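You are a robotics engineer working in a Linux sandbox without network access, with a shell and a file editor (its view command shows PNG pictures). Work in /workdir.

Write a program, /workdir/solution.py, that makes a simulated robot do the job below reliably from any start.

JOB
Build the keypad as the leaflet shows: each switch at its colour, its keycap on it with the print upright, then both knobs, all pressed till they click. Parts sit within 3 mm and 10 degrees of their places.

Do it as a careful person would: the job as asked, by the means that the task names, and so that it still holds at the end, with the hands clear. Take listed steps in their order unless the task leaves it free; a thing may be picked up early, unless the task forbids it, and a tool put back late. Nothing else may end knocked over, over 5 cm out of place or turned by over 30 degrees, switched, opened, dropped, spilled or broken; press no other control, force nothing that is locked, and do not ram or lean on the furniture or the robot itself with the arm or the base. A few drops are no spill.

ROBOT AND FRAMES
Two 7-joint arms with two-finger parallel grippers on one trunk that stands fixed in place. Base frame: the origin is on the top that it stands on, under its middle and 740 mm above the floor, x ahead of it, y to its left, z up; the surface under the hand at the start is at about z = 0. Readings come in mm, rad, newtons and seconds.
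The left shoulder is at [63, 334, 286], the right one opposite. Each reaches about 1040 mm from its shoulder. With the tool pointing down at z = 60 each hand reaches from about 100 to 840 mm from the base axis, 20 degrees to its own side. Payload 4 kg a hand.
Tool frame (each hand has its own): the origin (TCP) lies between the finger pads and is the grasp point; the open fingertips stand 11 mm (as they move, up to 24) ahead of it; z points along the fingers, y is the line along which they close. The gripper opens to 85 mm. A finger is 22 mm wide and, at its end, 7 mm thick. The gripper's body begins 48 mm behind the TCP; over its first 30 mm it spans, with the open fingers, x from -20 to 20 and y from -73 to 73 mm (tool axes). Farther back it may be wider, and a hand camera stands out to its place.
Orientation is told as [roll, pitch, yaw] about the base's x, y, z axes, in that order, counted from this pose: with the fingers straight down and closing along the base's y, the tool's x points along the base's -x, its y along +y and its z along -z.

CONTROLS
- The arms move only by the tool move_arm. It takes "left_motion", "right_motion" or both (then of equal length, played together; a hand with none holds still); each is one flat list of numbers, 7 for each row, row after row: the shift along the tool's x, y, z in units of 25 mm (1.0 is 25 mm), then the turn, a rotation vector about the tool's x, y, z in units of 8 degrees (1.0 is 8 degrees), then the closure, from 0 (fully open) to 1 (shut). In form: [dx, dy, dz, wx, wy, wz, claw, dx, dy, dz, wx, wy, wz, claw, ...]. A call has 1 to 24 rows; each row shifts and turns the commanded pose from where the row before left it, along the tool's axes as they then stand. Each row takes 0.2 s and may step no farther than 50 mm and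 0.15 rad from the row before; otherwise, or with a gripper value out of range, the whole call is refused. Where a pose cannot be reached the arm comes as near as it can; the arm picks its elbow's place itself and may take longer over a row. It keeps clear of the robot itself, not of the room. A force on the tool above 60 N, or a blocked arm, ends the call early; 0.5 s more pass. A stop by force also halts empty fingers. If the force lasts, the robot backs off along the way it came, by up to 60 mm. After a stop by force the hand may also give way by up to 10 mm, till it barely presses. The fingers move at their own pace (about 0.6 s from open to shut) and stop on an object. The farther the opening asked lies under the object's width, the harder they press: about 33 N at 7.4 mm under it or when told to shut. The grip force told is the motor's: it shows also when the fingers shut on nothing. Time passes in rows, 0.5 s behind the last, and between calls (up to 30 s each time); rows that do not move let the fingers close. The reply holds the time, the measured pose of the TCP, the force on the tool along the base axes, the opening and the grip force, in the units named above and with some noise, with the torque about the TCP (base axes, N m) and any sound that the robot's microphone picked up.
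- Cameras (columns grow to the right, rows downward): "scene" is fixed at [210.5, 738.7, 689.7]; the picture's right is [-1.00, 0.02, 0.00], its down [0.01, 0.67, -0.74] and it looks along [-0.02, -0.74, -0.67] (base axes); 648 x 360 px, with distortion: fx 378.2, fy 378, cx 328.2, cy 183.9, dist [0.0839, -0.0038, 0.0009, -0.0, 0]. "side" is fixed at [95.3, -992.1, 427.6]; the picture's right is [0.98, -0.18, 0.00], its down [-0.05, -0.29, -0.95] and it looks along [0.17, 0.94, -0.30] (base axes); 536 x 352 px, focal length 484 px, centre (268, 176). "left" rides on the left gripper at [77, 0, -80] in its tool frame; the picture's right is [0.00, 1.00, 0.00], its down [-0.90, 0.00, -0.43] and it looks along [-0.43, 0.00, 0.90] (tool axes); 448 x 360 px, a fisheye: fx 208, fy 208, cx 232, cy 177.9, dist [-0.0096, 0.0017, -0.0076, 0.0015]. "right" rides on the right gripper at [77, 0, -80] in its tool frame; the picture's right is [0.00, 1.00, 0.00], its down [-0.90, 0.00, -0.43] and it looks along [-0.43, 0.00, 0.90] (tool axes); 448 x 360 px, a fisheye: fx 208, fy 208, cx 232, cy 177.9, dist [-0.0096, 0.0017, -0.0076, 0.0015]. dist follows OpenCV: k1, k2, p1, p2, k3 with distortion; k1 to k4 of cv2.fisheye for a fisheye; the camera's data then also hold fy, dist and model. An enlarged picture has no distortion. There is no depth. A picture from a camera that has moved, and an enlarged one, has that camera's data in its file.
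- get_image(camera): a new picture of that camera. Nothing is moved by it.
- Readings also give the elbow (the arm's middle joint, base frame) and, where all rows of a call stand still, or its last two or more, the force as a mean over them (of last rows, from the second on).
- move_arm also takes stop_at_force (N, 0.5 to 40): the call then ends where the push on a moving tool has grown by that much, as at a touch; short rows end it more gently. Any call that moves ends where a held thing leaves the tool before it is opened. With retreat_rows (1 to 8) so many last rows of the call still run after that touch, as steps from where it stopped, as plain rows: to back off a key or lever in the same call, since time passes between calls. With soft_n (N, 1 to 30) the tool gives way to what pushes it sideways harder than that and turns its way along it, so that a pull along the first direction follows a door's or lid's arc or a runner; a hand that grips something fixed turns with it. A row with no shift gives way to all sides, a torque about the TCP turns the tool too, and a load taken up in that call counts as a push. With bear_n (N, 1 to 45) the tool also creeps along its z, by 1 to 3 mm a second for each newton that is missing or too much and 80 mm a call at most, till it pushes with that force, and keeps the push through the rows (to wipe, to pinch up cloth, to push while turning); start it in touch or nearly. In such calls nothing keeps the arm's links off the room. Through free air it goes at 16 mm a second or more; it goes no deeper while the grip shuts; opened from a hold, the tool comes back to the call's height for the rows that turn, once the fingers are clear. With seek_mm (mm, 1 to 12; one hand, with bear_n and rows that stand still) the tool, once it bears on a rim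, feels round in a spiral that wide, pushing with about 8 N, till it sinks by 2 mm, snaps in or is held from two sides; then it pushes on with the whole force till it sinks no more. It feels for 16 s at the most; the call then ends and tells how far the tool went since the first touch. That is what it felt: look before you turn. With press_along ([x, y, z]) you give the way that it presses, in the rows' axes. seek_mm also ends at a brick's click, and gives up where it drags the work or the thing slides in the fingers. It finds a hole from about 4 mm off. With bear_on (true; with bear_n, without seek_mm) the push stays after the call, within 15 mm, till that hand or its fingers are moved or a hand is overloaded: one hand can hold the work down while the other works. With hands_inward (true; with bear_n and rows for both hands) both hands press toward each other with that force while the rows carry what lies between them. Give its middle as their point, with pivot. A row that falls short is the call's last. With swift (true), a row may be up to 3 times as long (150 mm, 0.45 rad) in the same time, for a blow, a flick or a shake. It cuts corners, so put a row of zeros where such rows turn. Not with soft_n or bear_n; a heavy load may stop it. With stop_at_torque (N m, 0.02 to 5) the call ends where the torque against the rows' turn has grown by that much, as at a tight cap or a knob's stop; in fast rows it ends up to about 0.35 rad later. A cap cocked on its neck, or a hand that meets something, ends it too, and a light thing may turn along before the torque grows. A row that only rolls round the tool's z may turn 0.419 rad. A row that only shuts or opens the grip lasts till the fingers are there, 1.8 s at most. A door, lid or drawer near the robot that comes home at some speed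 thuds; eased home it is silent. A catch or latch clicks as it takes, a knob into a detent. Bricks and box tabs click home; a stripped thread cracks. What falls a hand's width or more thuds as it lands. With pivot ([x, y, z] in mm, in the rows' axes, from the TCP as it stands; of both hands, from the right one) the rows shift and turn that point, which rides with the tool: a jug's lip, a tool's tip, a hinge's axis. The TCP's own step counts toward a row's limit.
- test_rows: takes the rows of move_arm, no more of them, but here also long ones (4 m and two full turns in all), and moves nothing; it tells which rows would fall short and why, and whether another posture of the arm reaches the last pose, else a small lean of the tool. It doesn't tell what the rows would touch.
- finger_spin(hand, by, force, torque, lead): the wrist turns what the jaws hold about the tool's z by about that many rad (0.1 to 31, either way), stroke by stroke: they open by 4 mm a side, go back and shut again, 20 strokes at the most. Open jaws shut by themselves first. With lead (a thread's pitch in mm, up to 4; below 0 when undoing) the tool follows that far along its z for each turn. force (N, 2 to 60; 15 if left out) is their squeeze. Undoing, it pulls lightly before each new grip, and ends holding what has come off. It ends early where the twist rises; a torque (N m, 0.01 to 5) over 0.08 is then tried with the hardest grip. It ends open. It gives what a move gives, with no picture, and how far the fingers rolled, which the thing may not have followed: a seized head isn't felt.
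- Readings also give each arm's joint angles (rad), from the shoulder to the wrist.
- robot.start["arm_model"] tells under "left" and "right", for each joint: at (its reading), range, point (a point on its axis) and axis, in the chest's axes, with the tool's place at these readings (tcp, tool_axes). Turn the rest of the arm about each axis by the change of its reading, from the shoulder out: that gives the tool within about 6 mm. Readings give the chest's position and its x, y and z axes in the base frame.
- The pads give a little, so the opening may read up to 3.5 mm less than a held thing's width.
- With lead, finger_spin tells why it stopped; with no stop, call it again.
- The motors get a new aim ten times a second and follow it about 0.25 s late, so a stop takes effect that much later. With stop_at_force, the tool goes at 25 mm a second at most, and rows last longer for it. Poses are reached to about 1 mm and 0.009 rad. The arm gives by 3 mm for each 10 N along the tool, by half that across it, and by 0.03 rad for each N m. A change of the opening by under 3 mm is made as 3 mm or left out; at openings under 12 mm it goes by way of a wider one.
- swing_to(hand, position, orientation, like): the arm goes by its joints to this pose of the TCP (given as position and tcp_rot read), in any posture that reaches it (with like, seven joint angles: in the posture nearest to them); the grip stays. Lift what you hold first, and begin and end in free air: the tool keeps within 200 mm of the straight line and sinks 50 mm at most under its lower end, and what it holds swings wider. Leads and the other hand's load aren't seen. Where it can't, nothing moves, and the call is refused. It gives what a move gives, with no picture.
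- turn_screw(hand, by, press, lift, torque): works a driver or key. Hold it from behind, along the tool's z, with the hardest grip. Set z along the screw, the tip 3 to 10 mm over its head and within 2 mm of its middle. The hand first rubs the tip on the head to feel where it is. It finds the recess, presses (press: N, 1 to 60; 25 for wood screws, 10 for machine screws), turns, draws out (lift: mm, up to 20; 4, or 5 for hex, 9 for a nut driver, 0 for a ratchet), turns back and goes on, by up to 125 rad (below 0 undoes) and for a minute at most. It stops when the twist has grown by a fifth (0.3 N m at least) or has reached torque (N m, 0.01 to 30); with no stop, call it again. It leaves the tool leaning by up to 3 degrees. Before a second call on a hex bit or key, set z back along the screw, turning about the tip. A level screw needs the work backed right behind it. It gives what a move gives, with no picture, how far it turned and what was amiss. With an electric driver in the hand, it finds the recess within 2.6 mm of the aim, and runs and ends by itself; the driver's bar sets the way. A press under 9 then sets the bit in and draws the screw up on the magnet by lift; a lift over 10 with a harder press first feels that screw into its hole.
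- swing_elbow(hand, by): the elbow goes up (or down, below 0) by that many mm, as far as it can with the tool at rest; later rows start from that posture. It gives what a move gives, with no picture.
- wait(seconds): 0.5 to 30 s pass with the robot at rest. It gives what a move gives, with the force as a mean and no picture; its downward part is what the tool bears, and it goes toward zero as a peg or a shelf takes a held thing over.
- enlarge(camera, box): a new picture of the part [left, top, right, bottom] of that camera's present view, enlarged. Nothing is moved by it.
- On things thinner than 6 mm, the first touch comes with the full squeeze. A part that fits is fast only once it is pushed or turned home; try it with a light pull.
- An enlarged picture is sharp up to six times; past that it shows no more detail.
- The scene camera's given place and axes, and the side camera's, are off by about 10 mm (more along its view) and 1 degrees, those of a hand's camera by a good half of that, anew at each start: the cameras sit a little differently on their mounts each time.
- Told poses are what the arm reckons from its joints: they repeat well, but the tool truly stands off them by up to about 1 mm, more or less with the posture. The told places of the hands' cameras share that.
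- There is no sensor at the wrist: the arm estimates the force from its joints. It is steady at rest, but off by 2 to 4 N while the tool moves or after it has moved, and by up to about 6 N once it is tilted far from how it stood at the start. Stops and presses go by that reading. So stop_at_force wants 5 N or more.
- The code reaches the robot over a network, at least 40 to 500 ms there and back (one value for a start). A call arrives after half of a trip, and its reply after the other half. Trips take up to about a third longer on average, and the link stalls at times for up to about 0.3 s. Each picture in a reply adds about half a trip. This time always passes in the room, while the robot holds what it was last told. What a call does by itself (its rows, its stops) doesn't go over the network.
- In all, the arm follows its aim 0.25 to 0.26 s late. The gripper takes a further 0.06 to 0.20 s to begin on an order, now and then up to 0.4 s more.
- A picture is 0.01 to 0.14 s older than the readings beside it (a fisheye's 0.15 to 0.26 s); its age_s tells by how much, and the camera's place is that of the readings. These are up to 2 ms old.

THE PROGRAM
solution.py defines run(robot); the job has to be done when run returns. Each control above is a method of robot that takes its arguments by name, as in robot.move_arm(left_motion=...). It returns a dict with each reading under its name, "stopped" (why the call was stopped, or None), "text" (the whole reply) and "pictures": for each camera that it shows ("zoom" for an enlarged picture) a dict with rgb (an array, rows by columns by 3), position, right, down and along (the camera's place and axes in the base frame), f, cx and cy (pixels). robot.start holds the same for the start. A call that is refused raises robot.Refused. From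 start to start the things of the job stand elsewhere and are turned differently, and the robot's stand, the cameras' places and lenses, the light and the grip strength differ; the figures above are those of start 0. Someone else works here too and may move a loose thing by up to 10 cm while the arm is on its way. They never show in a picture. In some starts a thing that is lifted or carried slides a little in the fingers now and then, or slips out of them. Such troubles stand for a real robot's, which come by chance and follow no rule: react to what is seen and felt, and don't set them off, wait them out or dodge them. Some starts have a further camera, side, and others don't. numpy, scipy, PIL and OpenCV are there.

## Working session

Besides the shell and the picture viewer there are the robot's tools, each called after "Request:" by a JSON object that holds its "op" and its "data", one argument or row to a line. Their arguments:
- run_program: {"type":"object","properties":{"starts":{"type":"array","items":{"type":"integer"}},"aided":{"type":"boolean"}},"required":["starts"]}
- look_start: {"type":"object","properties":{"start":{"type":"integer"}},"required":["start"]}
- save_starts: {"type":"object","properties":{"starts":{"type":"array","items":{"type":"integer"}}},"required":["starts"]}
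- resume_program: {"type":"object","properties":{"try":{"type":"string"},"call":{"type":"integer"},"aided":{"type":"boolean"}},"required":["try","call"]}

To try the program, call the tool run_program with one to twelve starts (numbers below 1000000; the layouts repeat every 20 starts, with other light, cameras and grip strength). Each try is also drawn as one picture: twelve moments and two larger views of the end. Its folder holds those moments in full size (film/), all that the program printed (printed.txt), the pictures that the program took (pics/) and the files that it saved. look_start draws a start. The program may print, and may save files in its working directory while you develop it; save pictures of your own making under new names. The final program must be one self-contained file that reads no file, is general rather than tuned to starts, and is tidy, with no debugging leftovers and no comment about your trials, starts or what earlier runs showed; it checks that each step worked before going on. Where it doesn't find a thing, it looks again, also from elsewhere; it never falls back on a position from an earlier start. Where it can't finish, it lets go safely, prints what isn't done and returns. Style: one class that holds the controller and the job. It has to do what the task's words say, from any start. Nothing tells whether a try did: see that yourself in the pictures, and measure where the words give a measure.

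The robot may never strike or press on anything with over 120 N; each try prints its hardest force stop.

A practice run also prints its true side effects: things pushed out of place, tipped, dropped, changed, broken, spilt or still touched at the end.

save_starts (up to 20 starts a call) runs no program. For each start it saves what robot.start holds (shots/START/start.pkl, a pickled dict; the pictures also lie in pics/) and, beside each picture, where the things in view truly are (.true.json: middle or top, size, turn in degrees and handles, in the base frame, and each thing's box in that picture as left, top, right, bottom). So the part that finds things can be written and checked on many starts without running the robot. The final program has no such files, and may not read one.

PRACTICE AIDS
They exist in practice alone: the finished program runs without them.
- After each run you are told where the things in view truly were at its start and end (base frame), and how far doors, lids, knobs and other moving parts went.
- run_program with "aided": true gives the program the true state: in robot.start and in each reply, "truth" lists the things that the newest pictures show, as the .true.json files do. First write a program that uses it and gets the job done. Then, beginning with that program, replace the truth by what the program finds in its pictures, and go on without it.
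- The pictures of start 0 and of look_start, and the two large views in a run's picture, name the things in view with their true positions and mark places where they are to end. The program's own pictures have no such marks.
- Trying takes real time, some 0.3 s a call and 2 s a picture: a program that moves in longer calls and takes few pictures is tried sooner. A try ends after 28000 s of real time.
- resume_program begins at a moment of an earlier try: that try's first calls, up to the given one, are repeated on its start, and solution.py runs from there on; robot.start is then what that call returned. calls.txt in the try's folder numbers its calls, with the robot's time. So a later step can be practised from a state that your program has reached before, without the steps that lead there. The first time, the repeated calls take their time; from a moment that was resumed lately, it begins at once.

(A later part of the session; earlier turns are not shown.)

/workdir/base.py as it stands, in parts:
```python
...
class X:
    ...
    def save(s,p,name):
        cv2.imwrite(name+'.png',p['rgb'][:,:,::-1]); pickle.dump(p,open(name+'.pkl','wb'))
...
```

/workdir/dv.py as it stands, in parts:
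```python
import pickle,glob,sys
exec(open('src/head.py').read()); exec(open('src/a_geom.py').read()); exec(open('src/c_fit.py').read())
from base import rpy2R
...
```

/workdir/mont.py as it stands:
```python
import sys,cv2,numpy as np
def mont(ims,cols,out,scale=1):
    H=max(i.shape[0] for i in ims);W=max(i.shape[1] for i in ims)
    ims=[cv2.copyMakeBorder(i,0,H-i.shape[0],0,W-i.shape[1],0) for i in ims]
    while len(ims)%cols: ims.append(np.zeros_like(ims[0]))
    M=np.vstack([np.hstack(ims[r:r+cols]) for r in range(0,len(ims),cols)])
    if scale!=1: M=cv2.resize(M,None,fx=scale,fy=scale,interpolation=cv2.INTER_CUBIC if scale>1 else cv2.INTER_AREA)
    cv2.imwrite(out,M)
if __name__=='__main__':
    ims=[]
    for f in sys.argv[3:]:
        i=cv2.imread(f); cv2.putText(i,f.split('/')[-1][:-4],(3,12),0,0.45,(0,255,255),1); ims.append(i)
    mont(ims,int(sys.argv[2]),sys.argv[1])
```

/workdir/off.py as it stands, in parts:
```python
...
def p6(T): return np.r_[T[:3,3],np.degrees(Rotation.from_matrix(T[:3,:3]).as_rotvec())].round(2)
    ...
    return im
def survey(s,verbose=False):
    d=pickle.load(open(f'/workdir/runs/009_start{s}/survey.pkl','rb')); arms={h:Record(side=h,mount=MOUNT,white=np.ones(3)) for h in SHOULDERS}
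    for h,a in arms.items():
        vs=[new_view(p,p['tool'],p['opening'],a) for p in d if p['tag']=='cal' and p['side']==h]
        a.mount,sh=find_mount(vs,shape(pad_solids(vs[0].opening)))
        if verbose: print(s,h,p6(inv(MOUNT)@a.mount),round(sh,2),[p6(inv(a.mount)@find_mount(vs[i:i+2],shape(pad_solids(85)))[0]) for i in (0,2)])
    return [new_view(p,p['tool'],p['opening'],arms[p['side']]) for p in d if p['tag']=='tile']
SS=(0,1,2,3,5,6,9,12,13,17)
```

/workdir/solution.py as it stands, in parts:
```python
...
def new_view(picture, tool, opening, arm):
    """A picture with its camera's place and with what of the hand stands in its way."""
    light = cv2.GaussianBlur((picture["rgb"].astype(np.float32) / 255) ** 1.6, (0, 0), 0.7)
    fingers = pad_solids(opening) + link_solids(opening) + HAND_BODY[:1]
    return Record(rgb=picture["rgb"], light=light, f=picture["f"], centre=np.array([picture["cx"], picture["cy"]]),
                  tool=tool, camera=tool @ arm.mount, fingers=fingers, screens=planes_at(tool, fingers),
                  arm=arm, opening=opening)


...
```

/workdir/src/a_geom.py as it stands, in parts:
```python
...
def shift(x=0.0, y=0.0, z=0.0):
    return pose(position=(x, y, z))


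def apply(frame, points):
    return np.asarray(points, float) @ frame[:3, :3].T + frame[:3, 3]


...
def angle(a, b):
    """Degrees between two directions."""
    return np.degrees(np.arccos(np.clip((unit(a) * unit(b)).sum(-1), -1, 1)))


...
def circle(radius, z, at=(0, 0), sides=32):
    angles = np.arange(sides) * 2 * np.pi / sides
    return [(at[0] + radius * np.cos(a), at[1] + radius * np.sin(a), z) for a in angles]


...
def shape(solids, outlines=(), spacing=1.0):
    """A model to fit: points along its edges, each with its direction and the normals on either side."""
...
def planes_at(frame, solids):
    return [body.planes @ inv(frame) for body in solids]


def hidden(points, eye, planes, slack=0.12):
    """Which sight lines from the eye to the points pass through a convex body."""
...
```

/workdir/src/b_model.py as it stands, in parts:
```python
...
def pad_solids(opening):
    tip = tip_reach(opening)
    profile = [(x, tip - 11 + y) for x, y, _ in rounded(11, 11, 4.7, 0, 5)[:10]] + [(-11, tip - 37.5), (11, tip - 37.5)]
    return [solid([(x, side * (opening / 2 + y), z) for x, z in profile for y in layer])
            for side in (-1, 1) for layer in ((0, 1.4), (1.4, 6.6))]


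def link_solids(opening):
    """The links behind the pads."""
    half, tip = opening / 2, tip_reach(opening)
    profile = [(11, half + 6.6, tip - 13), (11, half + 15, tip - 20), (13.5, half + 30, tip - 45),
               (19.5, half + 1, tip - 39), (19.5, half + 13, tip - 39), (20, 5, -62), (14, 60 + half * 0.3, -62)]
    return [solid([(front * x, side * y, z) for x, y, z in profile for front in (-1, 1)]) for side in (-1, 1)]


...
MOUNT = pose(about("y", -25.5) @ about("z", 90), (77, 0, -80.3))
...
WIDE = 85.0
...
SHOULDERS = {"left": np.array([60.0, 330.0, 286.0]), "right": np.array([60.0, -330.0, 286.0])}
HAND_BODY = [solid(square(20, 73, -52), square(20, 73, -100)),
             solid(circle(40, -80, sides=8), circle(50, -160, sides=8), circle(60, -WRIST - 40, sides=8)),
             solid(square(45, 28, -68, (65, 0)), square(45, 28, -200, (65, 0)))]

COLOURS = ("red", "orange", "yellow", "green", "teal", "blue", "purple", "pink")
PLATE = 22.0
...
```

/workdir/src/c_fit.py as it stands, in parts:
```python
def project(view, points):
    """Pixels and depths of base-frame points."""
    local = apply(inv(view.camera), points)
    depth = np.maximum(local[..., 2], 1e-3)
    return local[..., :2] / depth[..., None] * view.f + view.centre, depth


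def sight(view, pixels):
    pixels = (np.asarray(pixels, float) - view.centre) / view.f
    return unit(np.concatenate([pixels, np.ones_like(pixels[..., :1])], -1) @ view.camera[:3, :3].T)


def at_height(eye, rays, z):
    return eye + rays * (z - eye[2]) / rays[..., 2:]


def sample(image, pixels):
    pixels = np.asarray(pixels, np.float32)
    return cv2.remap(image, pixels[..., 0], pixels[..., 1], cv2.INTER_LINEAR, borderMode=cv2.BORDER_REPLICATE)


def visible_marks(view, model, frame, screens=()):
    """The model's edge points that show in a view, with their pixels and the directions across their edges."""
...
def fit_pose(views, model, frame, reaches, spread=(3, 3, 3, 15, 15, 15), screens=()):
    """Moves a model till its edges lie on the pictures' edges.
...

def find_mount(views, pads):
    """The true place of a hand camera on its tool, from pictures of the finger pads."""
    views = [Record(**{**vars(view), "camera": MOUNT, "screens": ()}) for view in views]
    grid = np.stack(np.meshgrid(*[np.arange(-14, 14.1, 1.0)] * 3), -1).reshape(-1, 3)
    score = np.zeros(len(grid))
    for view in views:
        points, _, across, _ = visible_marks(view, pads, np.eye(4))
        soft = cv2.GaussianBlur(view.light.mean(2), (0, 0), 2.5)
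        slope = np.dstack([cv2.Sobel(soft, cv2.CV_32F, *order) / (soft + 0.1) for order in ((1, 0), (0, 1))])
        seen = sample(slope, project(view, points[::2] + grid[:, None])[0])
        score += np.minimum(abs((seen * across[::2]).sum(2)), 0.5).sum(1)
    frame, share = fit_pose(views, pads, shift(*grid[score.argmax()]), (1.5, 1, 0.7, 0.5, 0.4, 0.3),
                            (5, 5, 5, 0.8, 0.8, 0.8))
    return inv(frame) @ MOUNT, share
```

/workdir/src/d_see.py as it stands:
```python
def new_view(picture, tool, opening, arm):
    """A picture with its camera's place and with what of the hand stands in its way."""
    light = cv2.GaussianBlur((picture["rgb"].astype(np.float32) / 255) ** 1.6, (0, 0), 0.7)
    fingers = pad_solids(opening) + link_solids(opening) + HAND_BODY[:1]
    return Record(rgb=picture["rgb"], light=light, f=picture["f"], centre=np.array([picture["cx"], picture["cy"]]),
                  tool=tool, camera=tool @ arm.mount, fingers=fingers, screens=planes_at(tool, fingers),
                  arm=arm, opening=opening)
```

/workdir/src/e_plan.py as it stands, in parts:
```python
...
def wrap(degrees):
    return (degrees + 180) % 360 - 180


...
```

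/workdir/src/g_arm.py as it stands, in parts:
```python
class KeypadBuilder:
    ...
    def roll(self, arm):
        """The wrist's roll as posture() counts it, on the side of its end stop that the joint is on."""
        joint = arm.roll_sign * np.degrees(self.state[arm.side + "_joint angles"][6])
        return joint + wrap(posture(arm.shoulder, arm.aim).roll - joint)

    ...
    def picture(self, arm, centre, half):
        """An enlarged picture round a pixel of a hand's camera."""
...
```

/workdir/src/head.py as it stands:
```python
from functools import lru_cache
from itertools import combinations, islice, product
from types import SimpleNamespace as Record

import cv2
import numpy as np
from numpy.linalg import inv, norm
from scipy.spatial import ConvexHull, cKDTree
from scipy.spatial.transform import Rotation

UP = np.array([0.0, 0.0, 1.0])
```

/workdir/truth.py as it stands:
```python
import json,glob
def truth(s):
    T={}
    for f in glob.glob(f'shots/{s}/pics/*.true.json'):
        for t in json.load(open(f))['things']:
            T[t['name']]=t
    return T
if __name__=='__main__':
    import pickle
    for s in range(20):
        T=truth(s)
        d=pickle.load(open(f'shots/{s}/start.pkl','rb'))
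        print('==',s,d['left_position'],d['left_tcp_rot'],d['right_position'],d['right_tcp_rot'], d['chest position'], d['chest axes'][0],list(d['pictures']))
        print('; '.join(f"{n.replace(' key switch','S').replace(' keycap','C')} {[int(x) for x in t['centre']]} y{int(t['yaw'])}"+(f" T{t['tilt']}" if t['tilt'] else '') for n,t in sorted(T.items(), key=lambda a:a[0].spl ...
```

View /workdir/v/m.png

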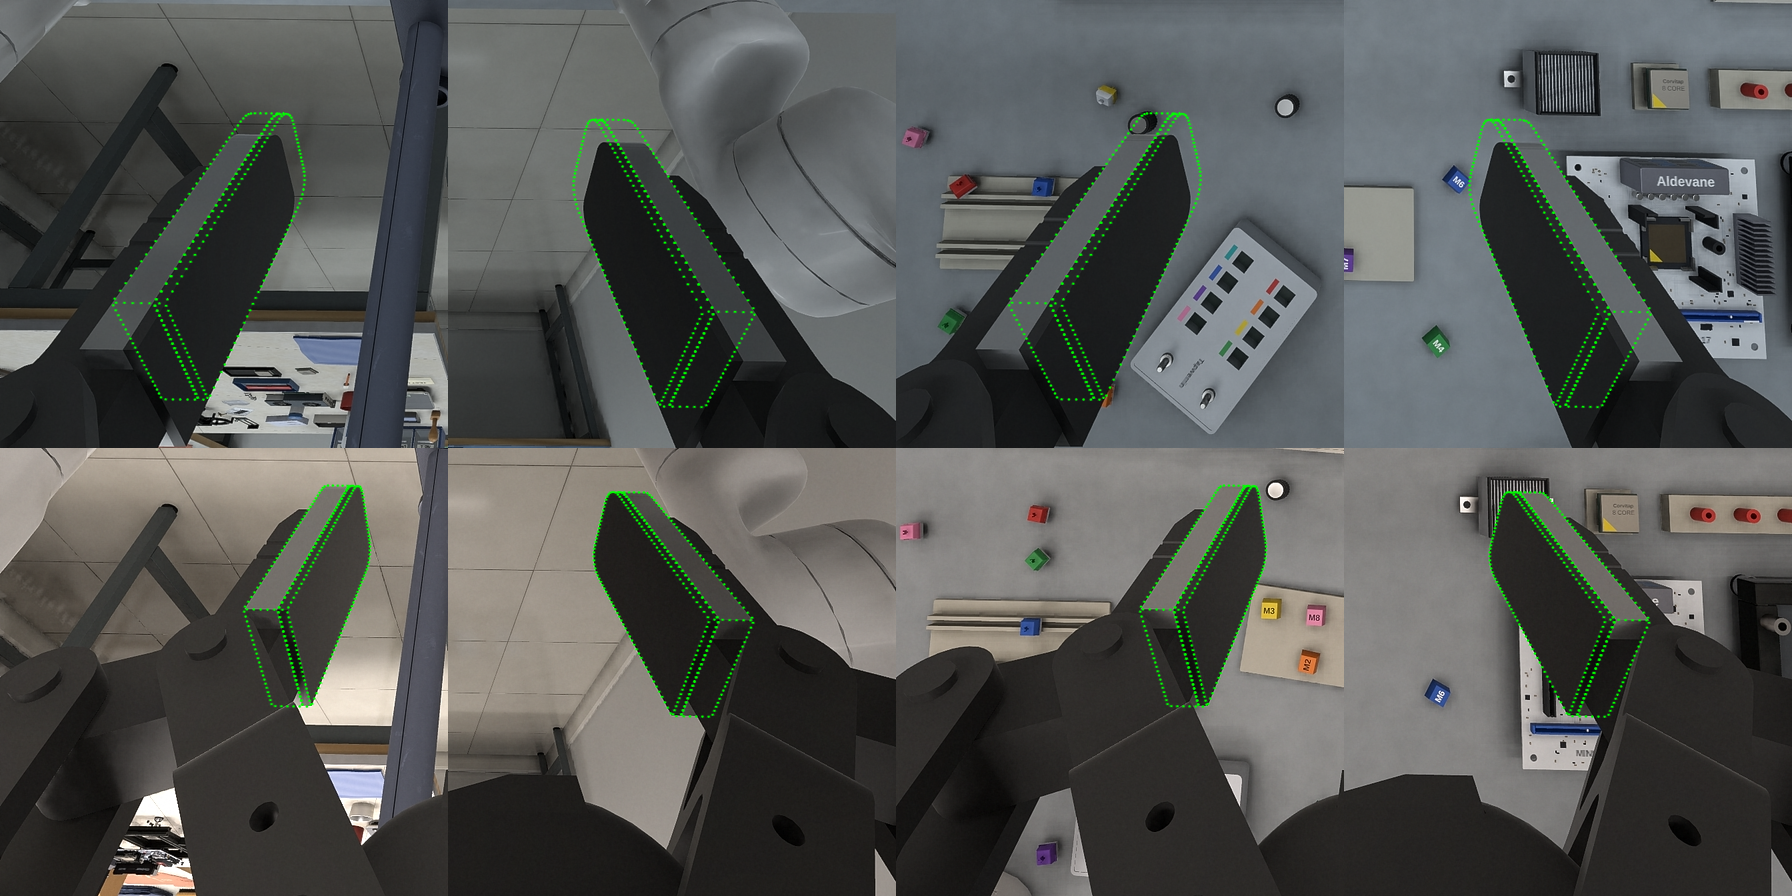

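```bash
cd /workdir && python - <<'E'
s=open('src/c_fit.py').read()
s=s[:s.index('def find_mount')]
s+='''def grid(*axes):
    return np.stack(np.meshgrid(*axes, indexing="ij"), -1).reshape(-1, len(axes)).astype(float)


def span(reach, step):
    return np.arange(-reach, reach + step / 2, step)


def best_shifts(views, model, frame, shifts, blur, count=1, screens=()):
    """The shifts of a model that lay most of its edges on the pictures' edges, well apart and best first."""
    score = np.zeros(len(shifts))
    for view in views:
        points, _, across, depth = visible_marks(view, model, frame, screens)
        if len(points) > 5:
            some = slice(None, None, 1 + len(points) // 120)
            width = max(blur * view.f / np.median(depth), 0.8)
            soft = cv2.GaussianBlur(view.light, (0, 0), width)
            pixels = project(view, apply(frame, points[some]) + shifts[:, None])[0]
            ahead, behind = (sample(soft, pixels + way * width * across[some]) for way in (1, -1))
            score += np.minimum(norm(ahead - behind, axis=2) / (ahead + behind + 0.1).mean(2), 0.25).sum(1)
    found = []
    for _ in range(count):
        found.append(shift(*shifts[score.argmax()]) @ frame)
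        score[norm(shifts - shifts[score.argmax()], axis=1) < 4 * blur] = -1
    return found


def best_fit(fits):
    return max(fits, key=lambda fit: fit[1])


def find_mount(views):
    """The true place of a hand camera on its tool, from pictures of the open finger pads."""
    views = [Record(**{**vars(view), "camera": MOUNT, "screens": ()}) for view in views]
    pads = shape(pad_solids(WIDE + 0.1))
    shifts = grid(span(18, 1.5), span(18, 1.5), span(33, 1.5)) @ MOUNT[:3, :3].T

    def fit(guess):
        return fit_pose(views, pads, guess, (1.5, 1, 0.7, 0.5, 0.4, 0.3), (5, 5, 5, 0.8, 0.8, 0.8))

    frame, _ = best_fit(map(fit, best_shifts(views, pads, np.eye(4), shifts, 0.7, 6)))
    frame, share = best_fit(fit(shift(*(frame[:3, 3] + step))) for step in np.vstack([np.eye(3), -np.eye(3), UP * 0]))
    return inv(frame) @ MOUNT, share
'''
open('src/c_fit.py','w').write(s)
s=open('off.py').read()
s=s[:s.index('def survey')]+'''def survey(s,verbose=False):
    d=pickle.load(open(f'/workdir/runs/009_start{s}/survey.pkl','rb')); arms={h:Record(side=h,mount=MOUNT,white=np.ones(3)) for h in SHOULDERS}
    for h,a in arms.items():
        c=f'/workdir/v/mount{s}{h}.npy'
        if os.path.exists(c) and not verbose: a.mount=np.load(c); continue
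        vs=[new_view(p,p['tool'],p['opening'],a) for p in d if p['tag']=='cal' and p['side']==h]
        t=time.time(); a.mount,sh=find_mount(vs); np.save(c,a.mount)
        if verbose: print(s,h,p6(inv(MOUNT)@a.mount),round(sh,2),[p6(inv(a.mount)@find_mount(vs[i:i+2])[0]) for i in (0,2)],round(time.time()-t,1))
    V=[new_view(p,p['tool'],p['opening'],arms[p['side']]) for p in d if p['tag']=='tile']
    if 'table_colour' in globals():
        for a in arms.values(): a.white=table_colour([v for v in V if v.arm is a])
    return V
SS=(0,1,2,3,5,6,9,12,13,17)
'''
open('off.py','w').write(s)
E
python -c "
from off import *
for s in SS: survey(s,True)"
```

```text
0 left [ 1.51  6.02  2.82 -0.12 -0.16  0.63] 0.86 [array([-0.03,  0.  ,  0.  , -0.  ,  0.01, -0.  ]), array([-0.  , -0.  , -0.01, -0.  ,  0.  , -0.  ])] 3.1
0 right [-0.87  2.73 -1.21  0.08  0.12  0.14] 0.82 [array([ 0.04,  0.02, -0.  ,  0.01, -0.01,  0.01]), array([-0.04, -0.03,  0.  , -0.02,  0.01, -0.01])] 3.0
1 left [ 3.87  3.9   0.13  0.24 -0.11  0.14] 0.83 [array([-0.02,  0.04, -0.01,  0.02,  0.01, -0.  ]), array([ 0.02, -0.05,  0.01, -0.03, -0.  ,  0.  ])] 3.1
1 right [-1.69  3.78 -9.31  0.2   0.83  0.37] 0.81 [array([ 0.04,  0.03, -0.  ,  0.01, -0.01,  0.01]), array([-0.  , -0.03,  0.  , -0.01, -0.  , -0.01])] 2.9
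2 left [ 3.54 -6.38  7.43  0.31  0.7  -0.16] 0.81 [array([ 0.05,  0.03, -0.02,  0.03, -0.02,  0.02]), array([-0.03, -0.05,  0.03, -0.04,  0.01, -0.02])] 3.1
2 right [ 0.4  -1.94  6.3   0.68 -0.2  -0.42] 0.81 [array([-0.03,  0.  ,  0.  ,  0.  ,  0.01,  0.  ]), array([ 0.03, -0.04,  0.02, -0.02, -0.01,  0.  ])] 3.2
3 left [-4.43  0.59  0.43  0.37  0.03  0.01] 0.79 [array([-0.05, -0.03,  0.04, -0.03,  0.02, -0.01]), array([ 0.04, -0.01, -0.02,  0.  , -0.01,  0.01])] 3.1
3 right [ 0.85 -7.8  17.46  0.43  0.12 -0.93] 0.8 [array([ 0.04,  0.01,  0.01, -0.  , -0.01,  0.01]), array([ 0.01, -0.03,  0.01, -0.02, -0.01,  0.  ])] 3.1
5 left [-0.91 -2.9   1.41  0.34 -0.7   0.25] 0.83 [array([ 0.06, -0.01, -0.  , -0.  , -0.03,  0.  ]), array([-0.12, -0.01,  0.01, -0.01,  0.06, -0.02])] 3.1
5 right [-1.11 -2.16  2.31 -0.11 -0.17  0.28] 0.85 [array([ 0.06, -0.01, -0.01, -0.  , -0.03,  0.  ]), array([-0.1 ,  0.03,  0.  ,  0.01,  0.04, -0.01])] 3.0
6 left [-2.01  0.12  3.78 -0.47 -0.34 -0.44] 0.81 [array([-0.06,  0.01,  0.01, -0.  ,  0.02, -0.01]), array([ 0.05,  0.01, -0.02,  0.01, -0.02,  0.01])] 3.2
6 right [ 4.11  5.57 -2.32  0.2   0.12 -0.25] 0.81 [array([ 0.02,  0.04, -0.  ,  0.02, -0.01,  0.01]), array([-0.02, -0.06,  0.01, -0.03,  0.  , -0.01])] 3.0
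9 left [  1.85   0.16 -13.36   0.12   0.8   -0.46] 0.81 [array([ 0.03,  0.04, -0.  ,  0.02, -0.02,  0.  ]), array([ 0.04, -0.04,  0.01, -0.02, -0.01,  0.01])] 3.1
9 right [-7.12  7.04 -0.41  0.3  -0.46 -0.8 ] 0.83 [array([ 0.02,  0.03, -0.01,  0.02, -0.  ,  0.01]), array([-0.02, -0.05,  0.01, -0.02,  0.01, -0.  ])] 3.0
12 left [-2.3  -0.24  3.42  0.05  0.13 -0.36] 0.78 [array([-0.05, -0.02,  0.01, -0.02,  0.01, -0.02]), array([ 0.07,  0.01, -0.  ,  0.01, -0.02,  0.02])] 3.1
12 right [ 2.15 -2.69 10.01  0.18 -0.49  0.16] 0.79 [array([-0.09, -0.01,  0.02, -0.02,  0.04, -0.02]), array([ 0.05,  0.  , -0.02,  0.01, -0.02,  0.01])] 3.0
13 left [ 1.93 -3.56  3.75 -0.12  0.05 -0.69] 0.78 [array([-0.03, -0.01,  0.01, -0.01,  0.01, -0.01]), array([ 0.05,  0.01, -0.01,  0.01, -0.02,  0.02])] 3.1
13 right [0.01 7.15 8.2  0.56 0.31 0.27] 0.82 [array([ 0.02,  0.02,  0.  ,  0.01, -0.01,  0.  ]), array([-0.01, -0.05,  0.01, -0.03,  0.01, -0.  ])] 3.0
17 left [ 2.59  7.26 -6.18 -0.04 -0.59  0.26] 0.8 [array([ 0.01,  0.05, -0.01,  0.03,  0.  ,  0.01]), array([-0.04, -0.04,  0.01, -0.03,  0.01, -0.01])] 3.2
17 right [ -2.93  -7.67 -12.24   0.48  -0.     0.38] 0.79 [array([-0.03,  0.02, -0.01,  0.01,  0.01, -0.02]), array([ 0.01, -0.05,  0.03, -0.03, -0.  ,  0.01])] 3.1
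```

```bash
cd /workdir && cat > src/d_see.py <<'E'
def new_view(picture, tool, opening, arm):
    """A picture with its camera's place and with what of the hand stands in its way."""
    light = cv2.GaussianBlur((picture["rgb"].astype(np.float32) / 255) ** 1.6, (0, 0), 0.7)
    fingers = pad_solids(opening) + link_solids(opening) + HAND_BODY[:1]
    view = Record(rgb=picture["rgb"], light=light, f=picture["f"], centre=np.array([picture["cx"], picture["cy"]]),
                  camera=tool @ arm.mount, screens=planes_at(tool, fingers), arm=arm, tones=None)
    view.eye = view.camera[:3, 3]
    view.open = cv2.erode(1 - paint(view, tool, fingers), np.ones((5, 5), np.uint8), borderValue=0)
    return view


def fill(mask, pixels, value=1):
    corners = np.clip(pixels * 16, -2e5, 2e5).round().astype(np.int32)
    return cv2.fillConvexPoly(mask, cv2.convexHull(corners), value, shift=4)


def paint(view, frame, solids):
    """The mask of the pixels that some solids cover."""
    mask = np.zeros(view.rgb.shape[:2], np.uint8)
    for body in solids:
        pixels, depth = project(view, apply(frame, body.corners))
        if (depth > 5).any():
            fill(mask, pixels)
    return mask


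def shows(view, points):
    """Which points lie in the picture and not behind the hand."""
    pixels, depth = project(view, points)
    return (depth > 20) & (sample(view.open, pixels.reshape(-1, 1, 2)).reshape(depth.shape) > 0)


def table_colour(views):
    """The colour in which one camera sees the bare table in front of the robot."""
    points = grid(np.arange(120, 400, 7), span(200, 7), [0])
    return np.median(np.vstack([sample(view.rgb, project(view, points)[0][:, None])[shows(view, points), 0]
                                for view in views]), axis=0)


def balanced(view):
    return cv2.GaussianBlur(view.rgb.astype(np.float32), (0, 0), 0.8) / np.float32(view.arm.white)


def tones(view):
    """For each of the parts' colours, the mask of its pixels."""
    if view.tones is None:
        hue, saturation, value = cv2.split(cv2.cvtColor(balanced(view), cv2.COLOR_RGB2HSV))
        view.tones = {colour: (abs(wrap(hue - middle)) < width) & (saturation > least) & (value > 0.2)
                      for colour, (middle, width, least) in HUES.items()}
        view.tones["black"] = (value < 0.45) & ~np.any(list(view.tones.values()), axis=0)
        view.tones = {colour: mask.astype(np.uint8) & view.open for colour, mask in view.tones.items()}
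    return view.tones


def blobs(view, colour, least, known=None):
    """The patches of a colour that could be a part on the table, and of at least so many square mm."""
    mask = tones(view)[colour] if known is None else tones(view)[colour] & (1 - known)
    mask = cv2.morphologyEx(mask, cv2.MORPH_OPEN, np.ones((2, 2), np.uint8), anchor=(0, 0)) if False else mask
    mask = cv2.medianBlur(mask, 3)
    middle = at_height(view.eye, sight(view, [224, 224]), 10)
    bridge = 2 * int(np.clip(1.2 * view.f / norm(middle - view.eye), 1, 12)) + 1
    mask = cv2.morphologyEx(mask, cv2.MORPH_CLOSE, cv2.getStructuringElement(cv2.MORPH_ELLIPSE, (bridge, bridge)))
    border = 1 - cv2.erode(view.open, np.ones((5, 5), np.uint8), borderValue=0)
    found = []
    for outline in cv2.findContours(mask, cv2.RETR_EXTERNAL, cv2.CHAIN_APPROX_NONE)[0]:
        hull = cv2.convexHull(outline)[:, 0].astype(float)
        moments = cv2.moments(np.float32(hull))
        if moments["m00"] < 6:
            continue
        ray = sight(view, [moments["m10"] / moments["m00"], moments["m01"] / moments["m00"]])
        if ray[2] > -0.3:
            continue
        place = at_height(view.eye, ray, 12)
        rays = sight(view, hull)
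        rim = view.eye + rays * (norm(place - view.eye) / (rays @ ray))[:, None]
        area = norm(np.cross(rim - place, np.roll(rim, 1, 0) - place).sum(0)) / 2
        if least < area < 750 and norm(rim - place, axis=1).max() < 22:
            found.append(Record(view=view, colour=colour, hull=hull, ray=ray, place=place, area=area,
                                whole=not border[outline[:, 0, 1], outline[:, 0, 0]].any()))
    return found


def meet(eyes, rays):
    """The point nearest to some sight lines, and how far the worst of them misses it."""
    across = np.eye(3) - rays[..., :, None] * rays[..., None, :]
    point = np.linalg.solve(across.sum(-3) + 1e-9 * np.eye(3), (across @ eyes[..., None]).sum(-3))[..., 0]
    return point, norm(np.cross(point[..., None, :] - eyes, rays), axis=-1).max(-1)


def find_spots(views, obstacles):
    """Where the views agree on a small thing of a part's colour on the table, the surest first."""
    spots = []
    for colour in [*COLOURS, "black"]:
        seen = [blob for view in views for blob in blobs(view, colour, 200 if colour == "black" else 60) if blob.whole
                and not any(hidden(blob.place[None], view.eye, body.planes)[0] for body in obstacles)]
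        while seen:
            places = np.array([blob.place for blob in seen])
            close = norm(places[:, None] - places, axis=2) < 12
            members = close[close.sum(1).argmax()]
            place = places[members].mean(0)
            watchers = sum(shows(view, place + grid([-12, 12], [-12, 12], [0])).all() for view in views)
            spots.append(Record(colour=colour, place=place, votes=members.sum(), share=members.sum() / max(watchers, 1),
                                area=np.median([blob.area for blob, member in zip(seen, members) if member])))
            seen = [blob for blob, member in zip(seen, members) if not member]
    return sorted(spots, key=lambda spot: -spot.share)


def stereo_points(views):
    """Points of textured things that two views from different places agree on."""
    finder, matcher = cv2.SIFT_create(400, contrastThreshold=0.03), cv2.BFMatcher()
    features = []
    for view in views:
        keys, codes = finder.detectAndCompute(cv2.cvtColor(view.rgb, cv2.COLOR_RGB2GRAY),
                                              cv2.erode(view.open, np.ones((15, 15), np.uint8)))
        if len(keys) > 3:
            features.append((view.eye, sight(view, [key.pt for key in keys]), codes))
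    points = [np.zeros((0, 3))]
    for (eye, rays, codes), (other_eye, other_rays, other_codes) in combinations(features, 2):
        pairs = 60 < norm(eye - other_eye) < 330 and [
            (best.queryIdx, best.trainIdx) for best, second in matcher.knnMatch(codes, other_codes, 2)
            if best.distance < 0.75 * second.distance]
        if pairs:
            first, second = np.array(pairs).T
            point, miss = meet(np.array([eye, other_eye]), np.stack([rays[first], other_rays[second]], 1))
            ahead = ((point - eye) * rays[first]).sum(1) > 60
            points.append(point[(miss < 1.2) & ahead & (angle(rays[first], other_rays[second]) > 7)])
    points = np.vstack(points)
    return points[np.unique((points / 3).round(), axis=0, return_index=True)[1]]
E
python - <<'E'
s=open('/workdir/src/b_model.py').read()
s=s.replace('''COLOURS = ("red", "orange", "yellow", "green", "teal", "blue", "purple", "pink")''','''# For each colour: its hue, how far the hue may stray, and the least saturation.
HUES = {"red": (2, 10, 0.36), "orange": (23, 11, 0.48), "yellow": (48, 13, 0.48), "green": (130, 24, 0.28),
        "teal": (179, 20, 0.3), "blue": (223, 20, 0.34), "purple": (270, 24, 0.28), "pink": (-23, 14, 0.24)}
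COLOURS = tuple(HUES)''')
open('/workdir/src/b_model.py','w').write(s)
E
sed -i '/if False else mask/d' src/d_see.py
cat > t1.py <<'E'
from off import *
ims=[]
BG=dict(red=(0,0,255),orange=(0,128,255),yellow=(0,220,220),green=(0,200,0),teal=(200,200,0),blue=(255,80,0),purple=(200,0,140),pink=(200,130,255),black=(0,0,0))
for s in SS:
    V=survey(s); T=truth(s); t=time.time(); P=stereo_points(V); t1=time.time(); S=find_spots(V,[]); print(s,len(P),round(t1-t,1),round(time.time()-t1,1),len(S))
    np.save(f'v/pts{s}.npy',P)
    im=np.full((560,560,3),235,np.uint8); px=lambda p:(int(280-p[1]*.4),int(500-p[0]*.4))
    for p in P:
        if p[2]>-20: cv2.circle(im,px(p),1,(150,150,150) if p[2]<30 else (0,int(max(0,255-p[2])),int(min(255,p[2]))),-1)
    for sp in S: cv2.circle(im,px(sp.place),1+int(4*min(sp.share,1)),BG[sp.colour],-1)
    o=[]
    for n,t in T.items():
        c=n.split()[0]
        if c in COLOURS:
            m=min([sp for sp in S if sp.colour==c],key=lambda sp:norm(sp.place[:2]-t['centre'][:2])); cv2.circle(im,px(t['centre']),8,(0,0,0),1)
            e=norm(m.place[:2]-t['centre'][:2])
            if e>6 or m.share<.6 or m.votes<3: o.append(f"{n} e{e:.0f} v{m.votes} s{m.share:.1f} a{m.area:.0f}")
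    print('   ',o); print('    black',[(sp.place[:2].round().tolist(),int(sp.votes),round(sp.share,1),round(sp.area)) for sp in S if sp.colour=='black' and sp.share>.4 and abs(sp.place[1])<600 and 0<sp.place[0]<900])
    cv2.putText(im,str(s),(5,20),0,.7,(0,0,0),1); ims.append(im)
mont(ims,4,'v/m.png',.9)
E
python t1.py | sed 's/np.float64//g'
```

```text
0 874 1.3 1.0 131
    ['red key switch e6 v1 s0.2 a78', 'blue keycap e8 v6 s1.0 a263']
    black [([299.0, 16.0], 2, (0.5), 255)]
1 1350 1.1 1.0 149
    ['teal key switch e216 v5 s1.0 a256']
    black [([428.0, 194.0], 3, (0.8), 221), ([457.0, 296.0], 5, (0.7), 233)]
2 1046 1.1 1.0 119
    ['red key switch e8 v6 s1.0 a229', 'orange keycap e7 v4 s1.0 a282', 'green key switch e2 v2 s0.7 a186', 'teal keycap e7 v4 s1.0 a296', 'purple key switch e2 v2 s1.0 a196']
    black [([328.0, 354.0], 2, (0.5), 248), ([603.0, 596.0], 1, (0.5), 308), ([640.0, -564.0], 1, (0.5), 214)]
3 1120 1.1 1.1 170
    ['yellow key switch e7 v4 s0.8 a96']
    black [([410.0, 171.0], 3, (1.0), 363), ([429.0, 37.0], 3, (0.6), 329)]
5 1127 1.1 1.1 204
    []
    black [([594.0, 153.0], 3, (0.8), 265), ([444.0, 109.0], 3, (0.8), 353), ([699.0, 552.0], 1, (0.5), 507)]
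6 1225 1.2 1.0 144
    ['green keycap e6 v8 s1.0 a277']
    black [([323.0, -379.0], 2, (0.5), 317), ([470.0, 202.0], 3, (0.4), 226)]
9 1180 1.1 1.1 147
    []
    black [([471.0, 66.0], 5, (0.7), 337), ([366.0, 155.0], 2, (0.5), 278)]
12 833 1.1 1.1 142
    ['red key switch e6 v5 s1.0 a243', 'blue key switch e8 v2 s0.5 a92']
    black [([395.0, -38.0], 4, (0.8), 288), ([271.0, 176.0], 3, (0.8), 240), ([242.0, -431.0], 3, (0.8), 254), ([272.0, -379.0], 2, (0.5), 279)]
13 1021 1.1 1.0 131
    ['blue key switch e2 v2 s1.0 a218']
    black [([445.0, 78.0], 3, (0.8), 343)]
17 926 1.2 1.1 156
    ['red key switch e6 v5 s1.0 a234', 'blue key switch e6 v4 s1.0 a186']
    black [([323.0, -379.0], 2, (0.5), 295), ([384.0, 150.0], 2, (0.5), 240)]
```

View /workdir/v/m.png

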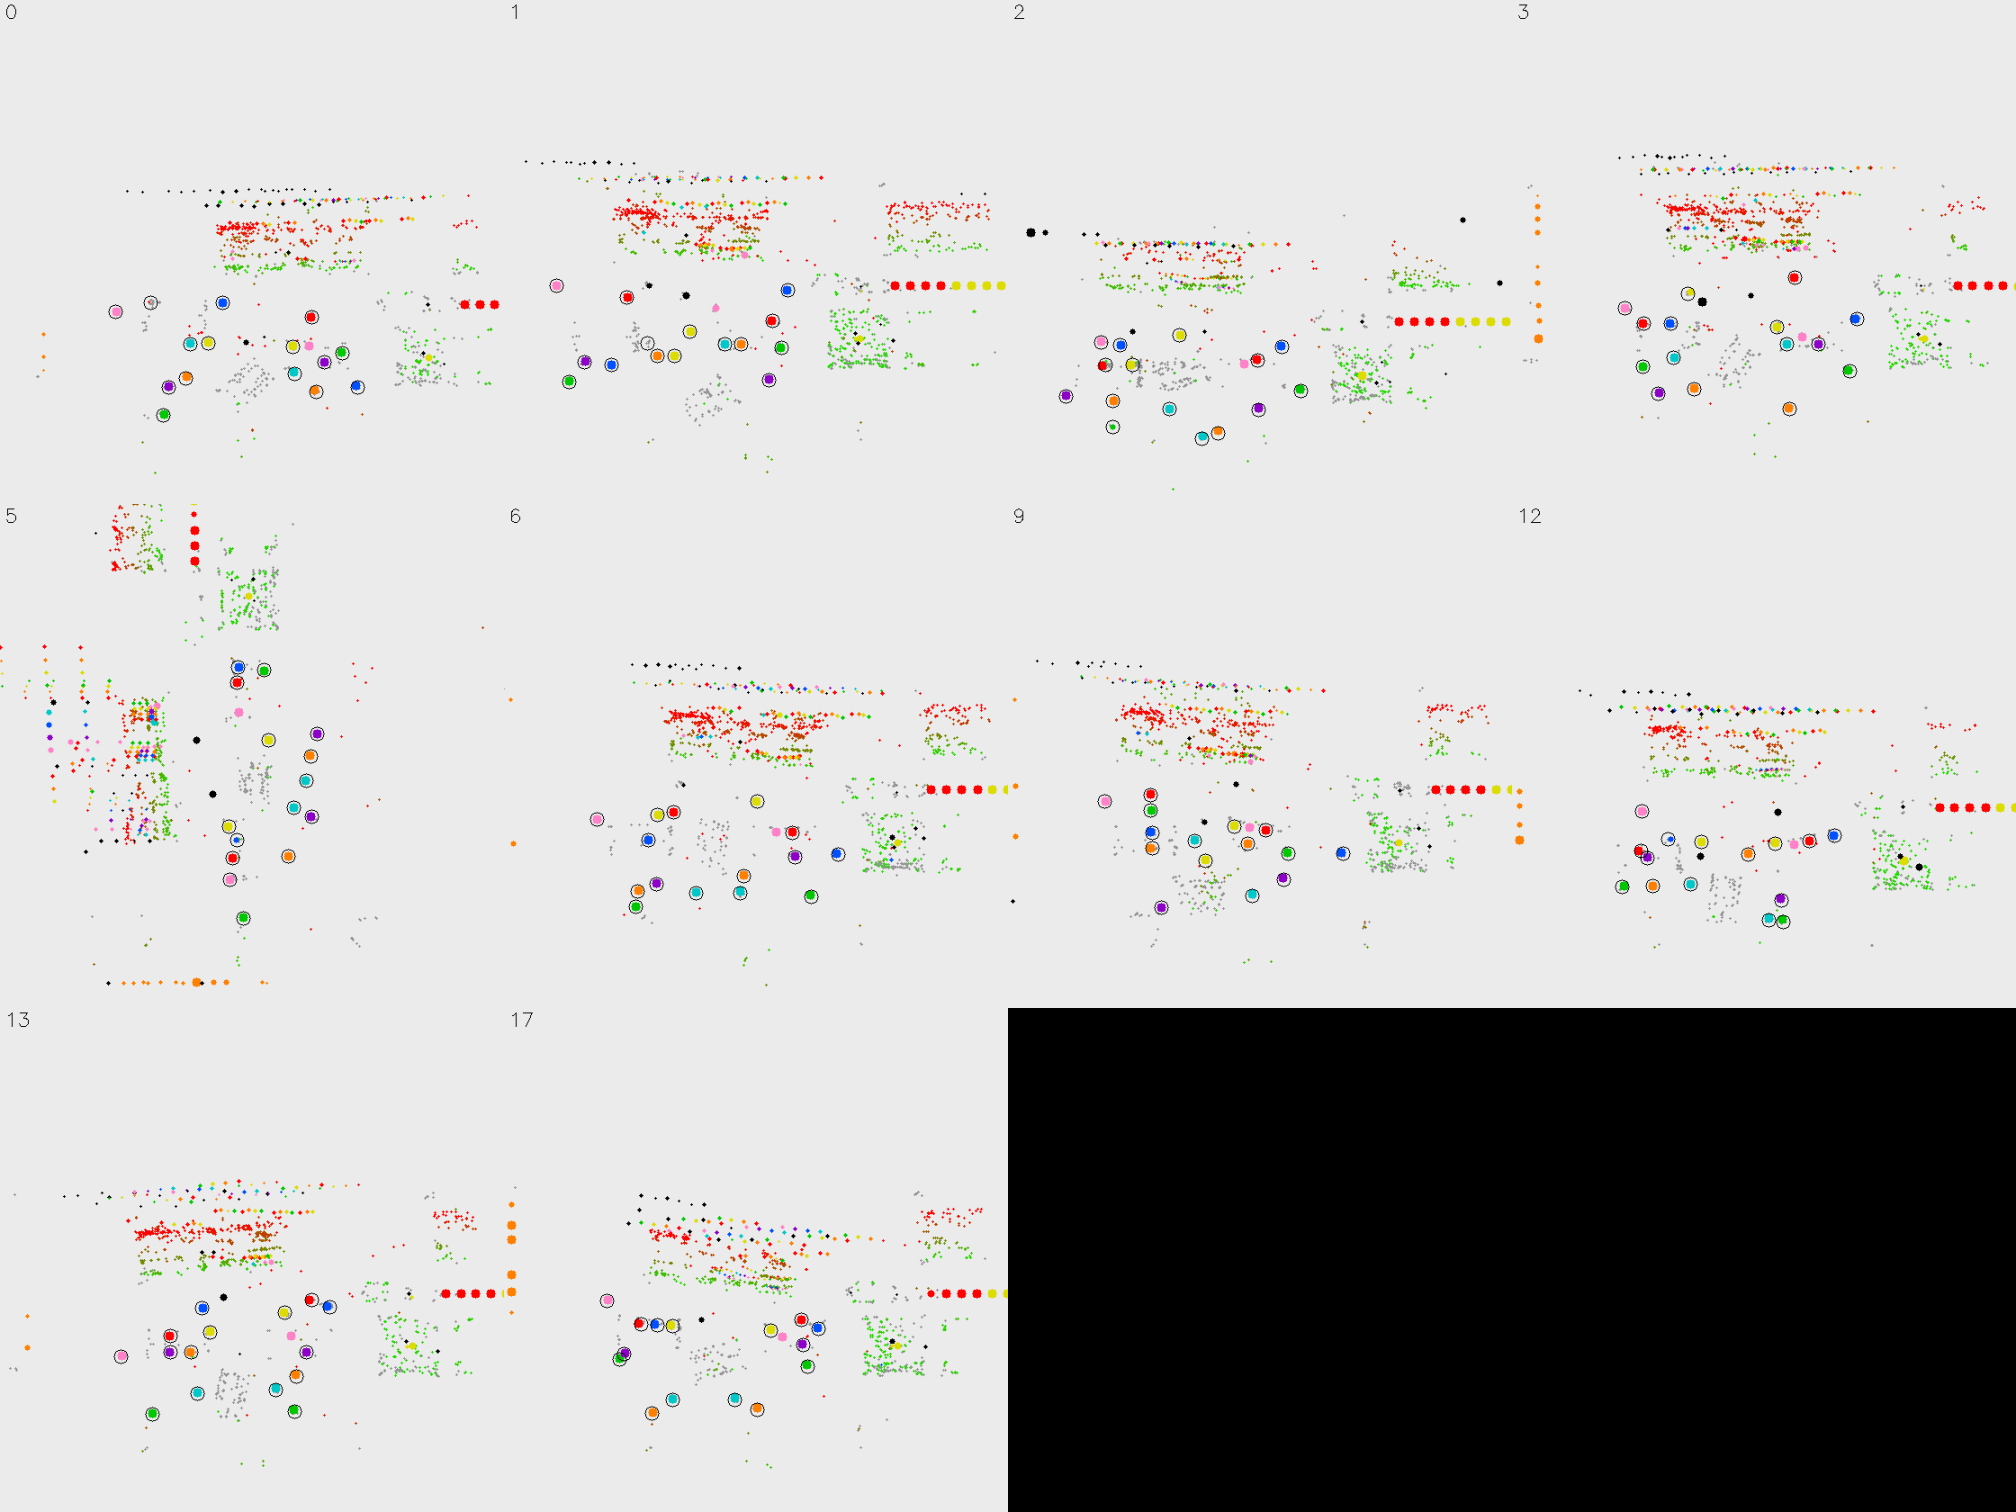

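```bash
cd /workdir && cat > t1.py <<'E'
from off import *
ims=[]
for s,P in ((0,(299,16)),(1,(428,194)),(2,(328,354)),(6,(470,202)),(17,(384,150)),(13,(445,78))):
    V=survey(s); n=0
    for v in V:
        p=np.array([*P,10.])
        if shows(v,p+grid([-20,20],[-20,20],[0])).all() and n<6:
            u,d=project(v,p); r=22*v.f/d; M=np.float32([[75/r,0,75-u[0]*75/r],[0,75/r,75-u[1]*75/r]])
            a=cv2.warpAffine(v.rgb[:,:,::-1],M,(150,150)); val=cv2.warpAffine(balanced(v).max(2),M,(150,150)); b=a.copy(); b[val<.7]=(0,160,0); b[val<.58]=(0,200,255); b[val<.45]=(0,0,255)
            ims.append(np.hstack([a,b])); n+=1
    ims+=[np.zeros((150,300,3),np.uint8)]*(6-n)
mont(ims,6,'v/m.png')
E
python t1.py
```

```text
(no output)
```

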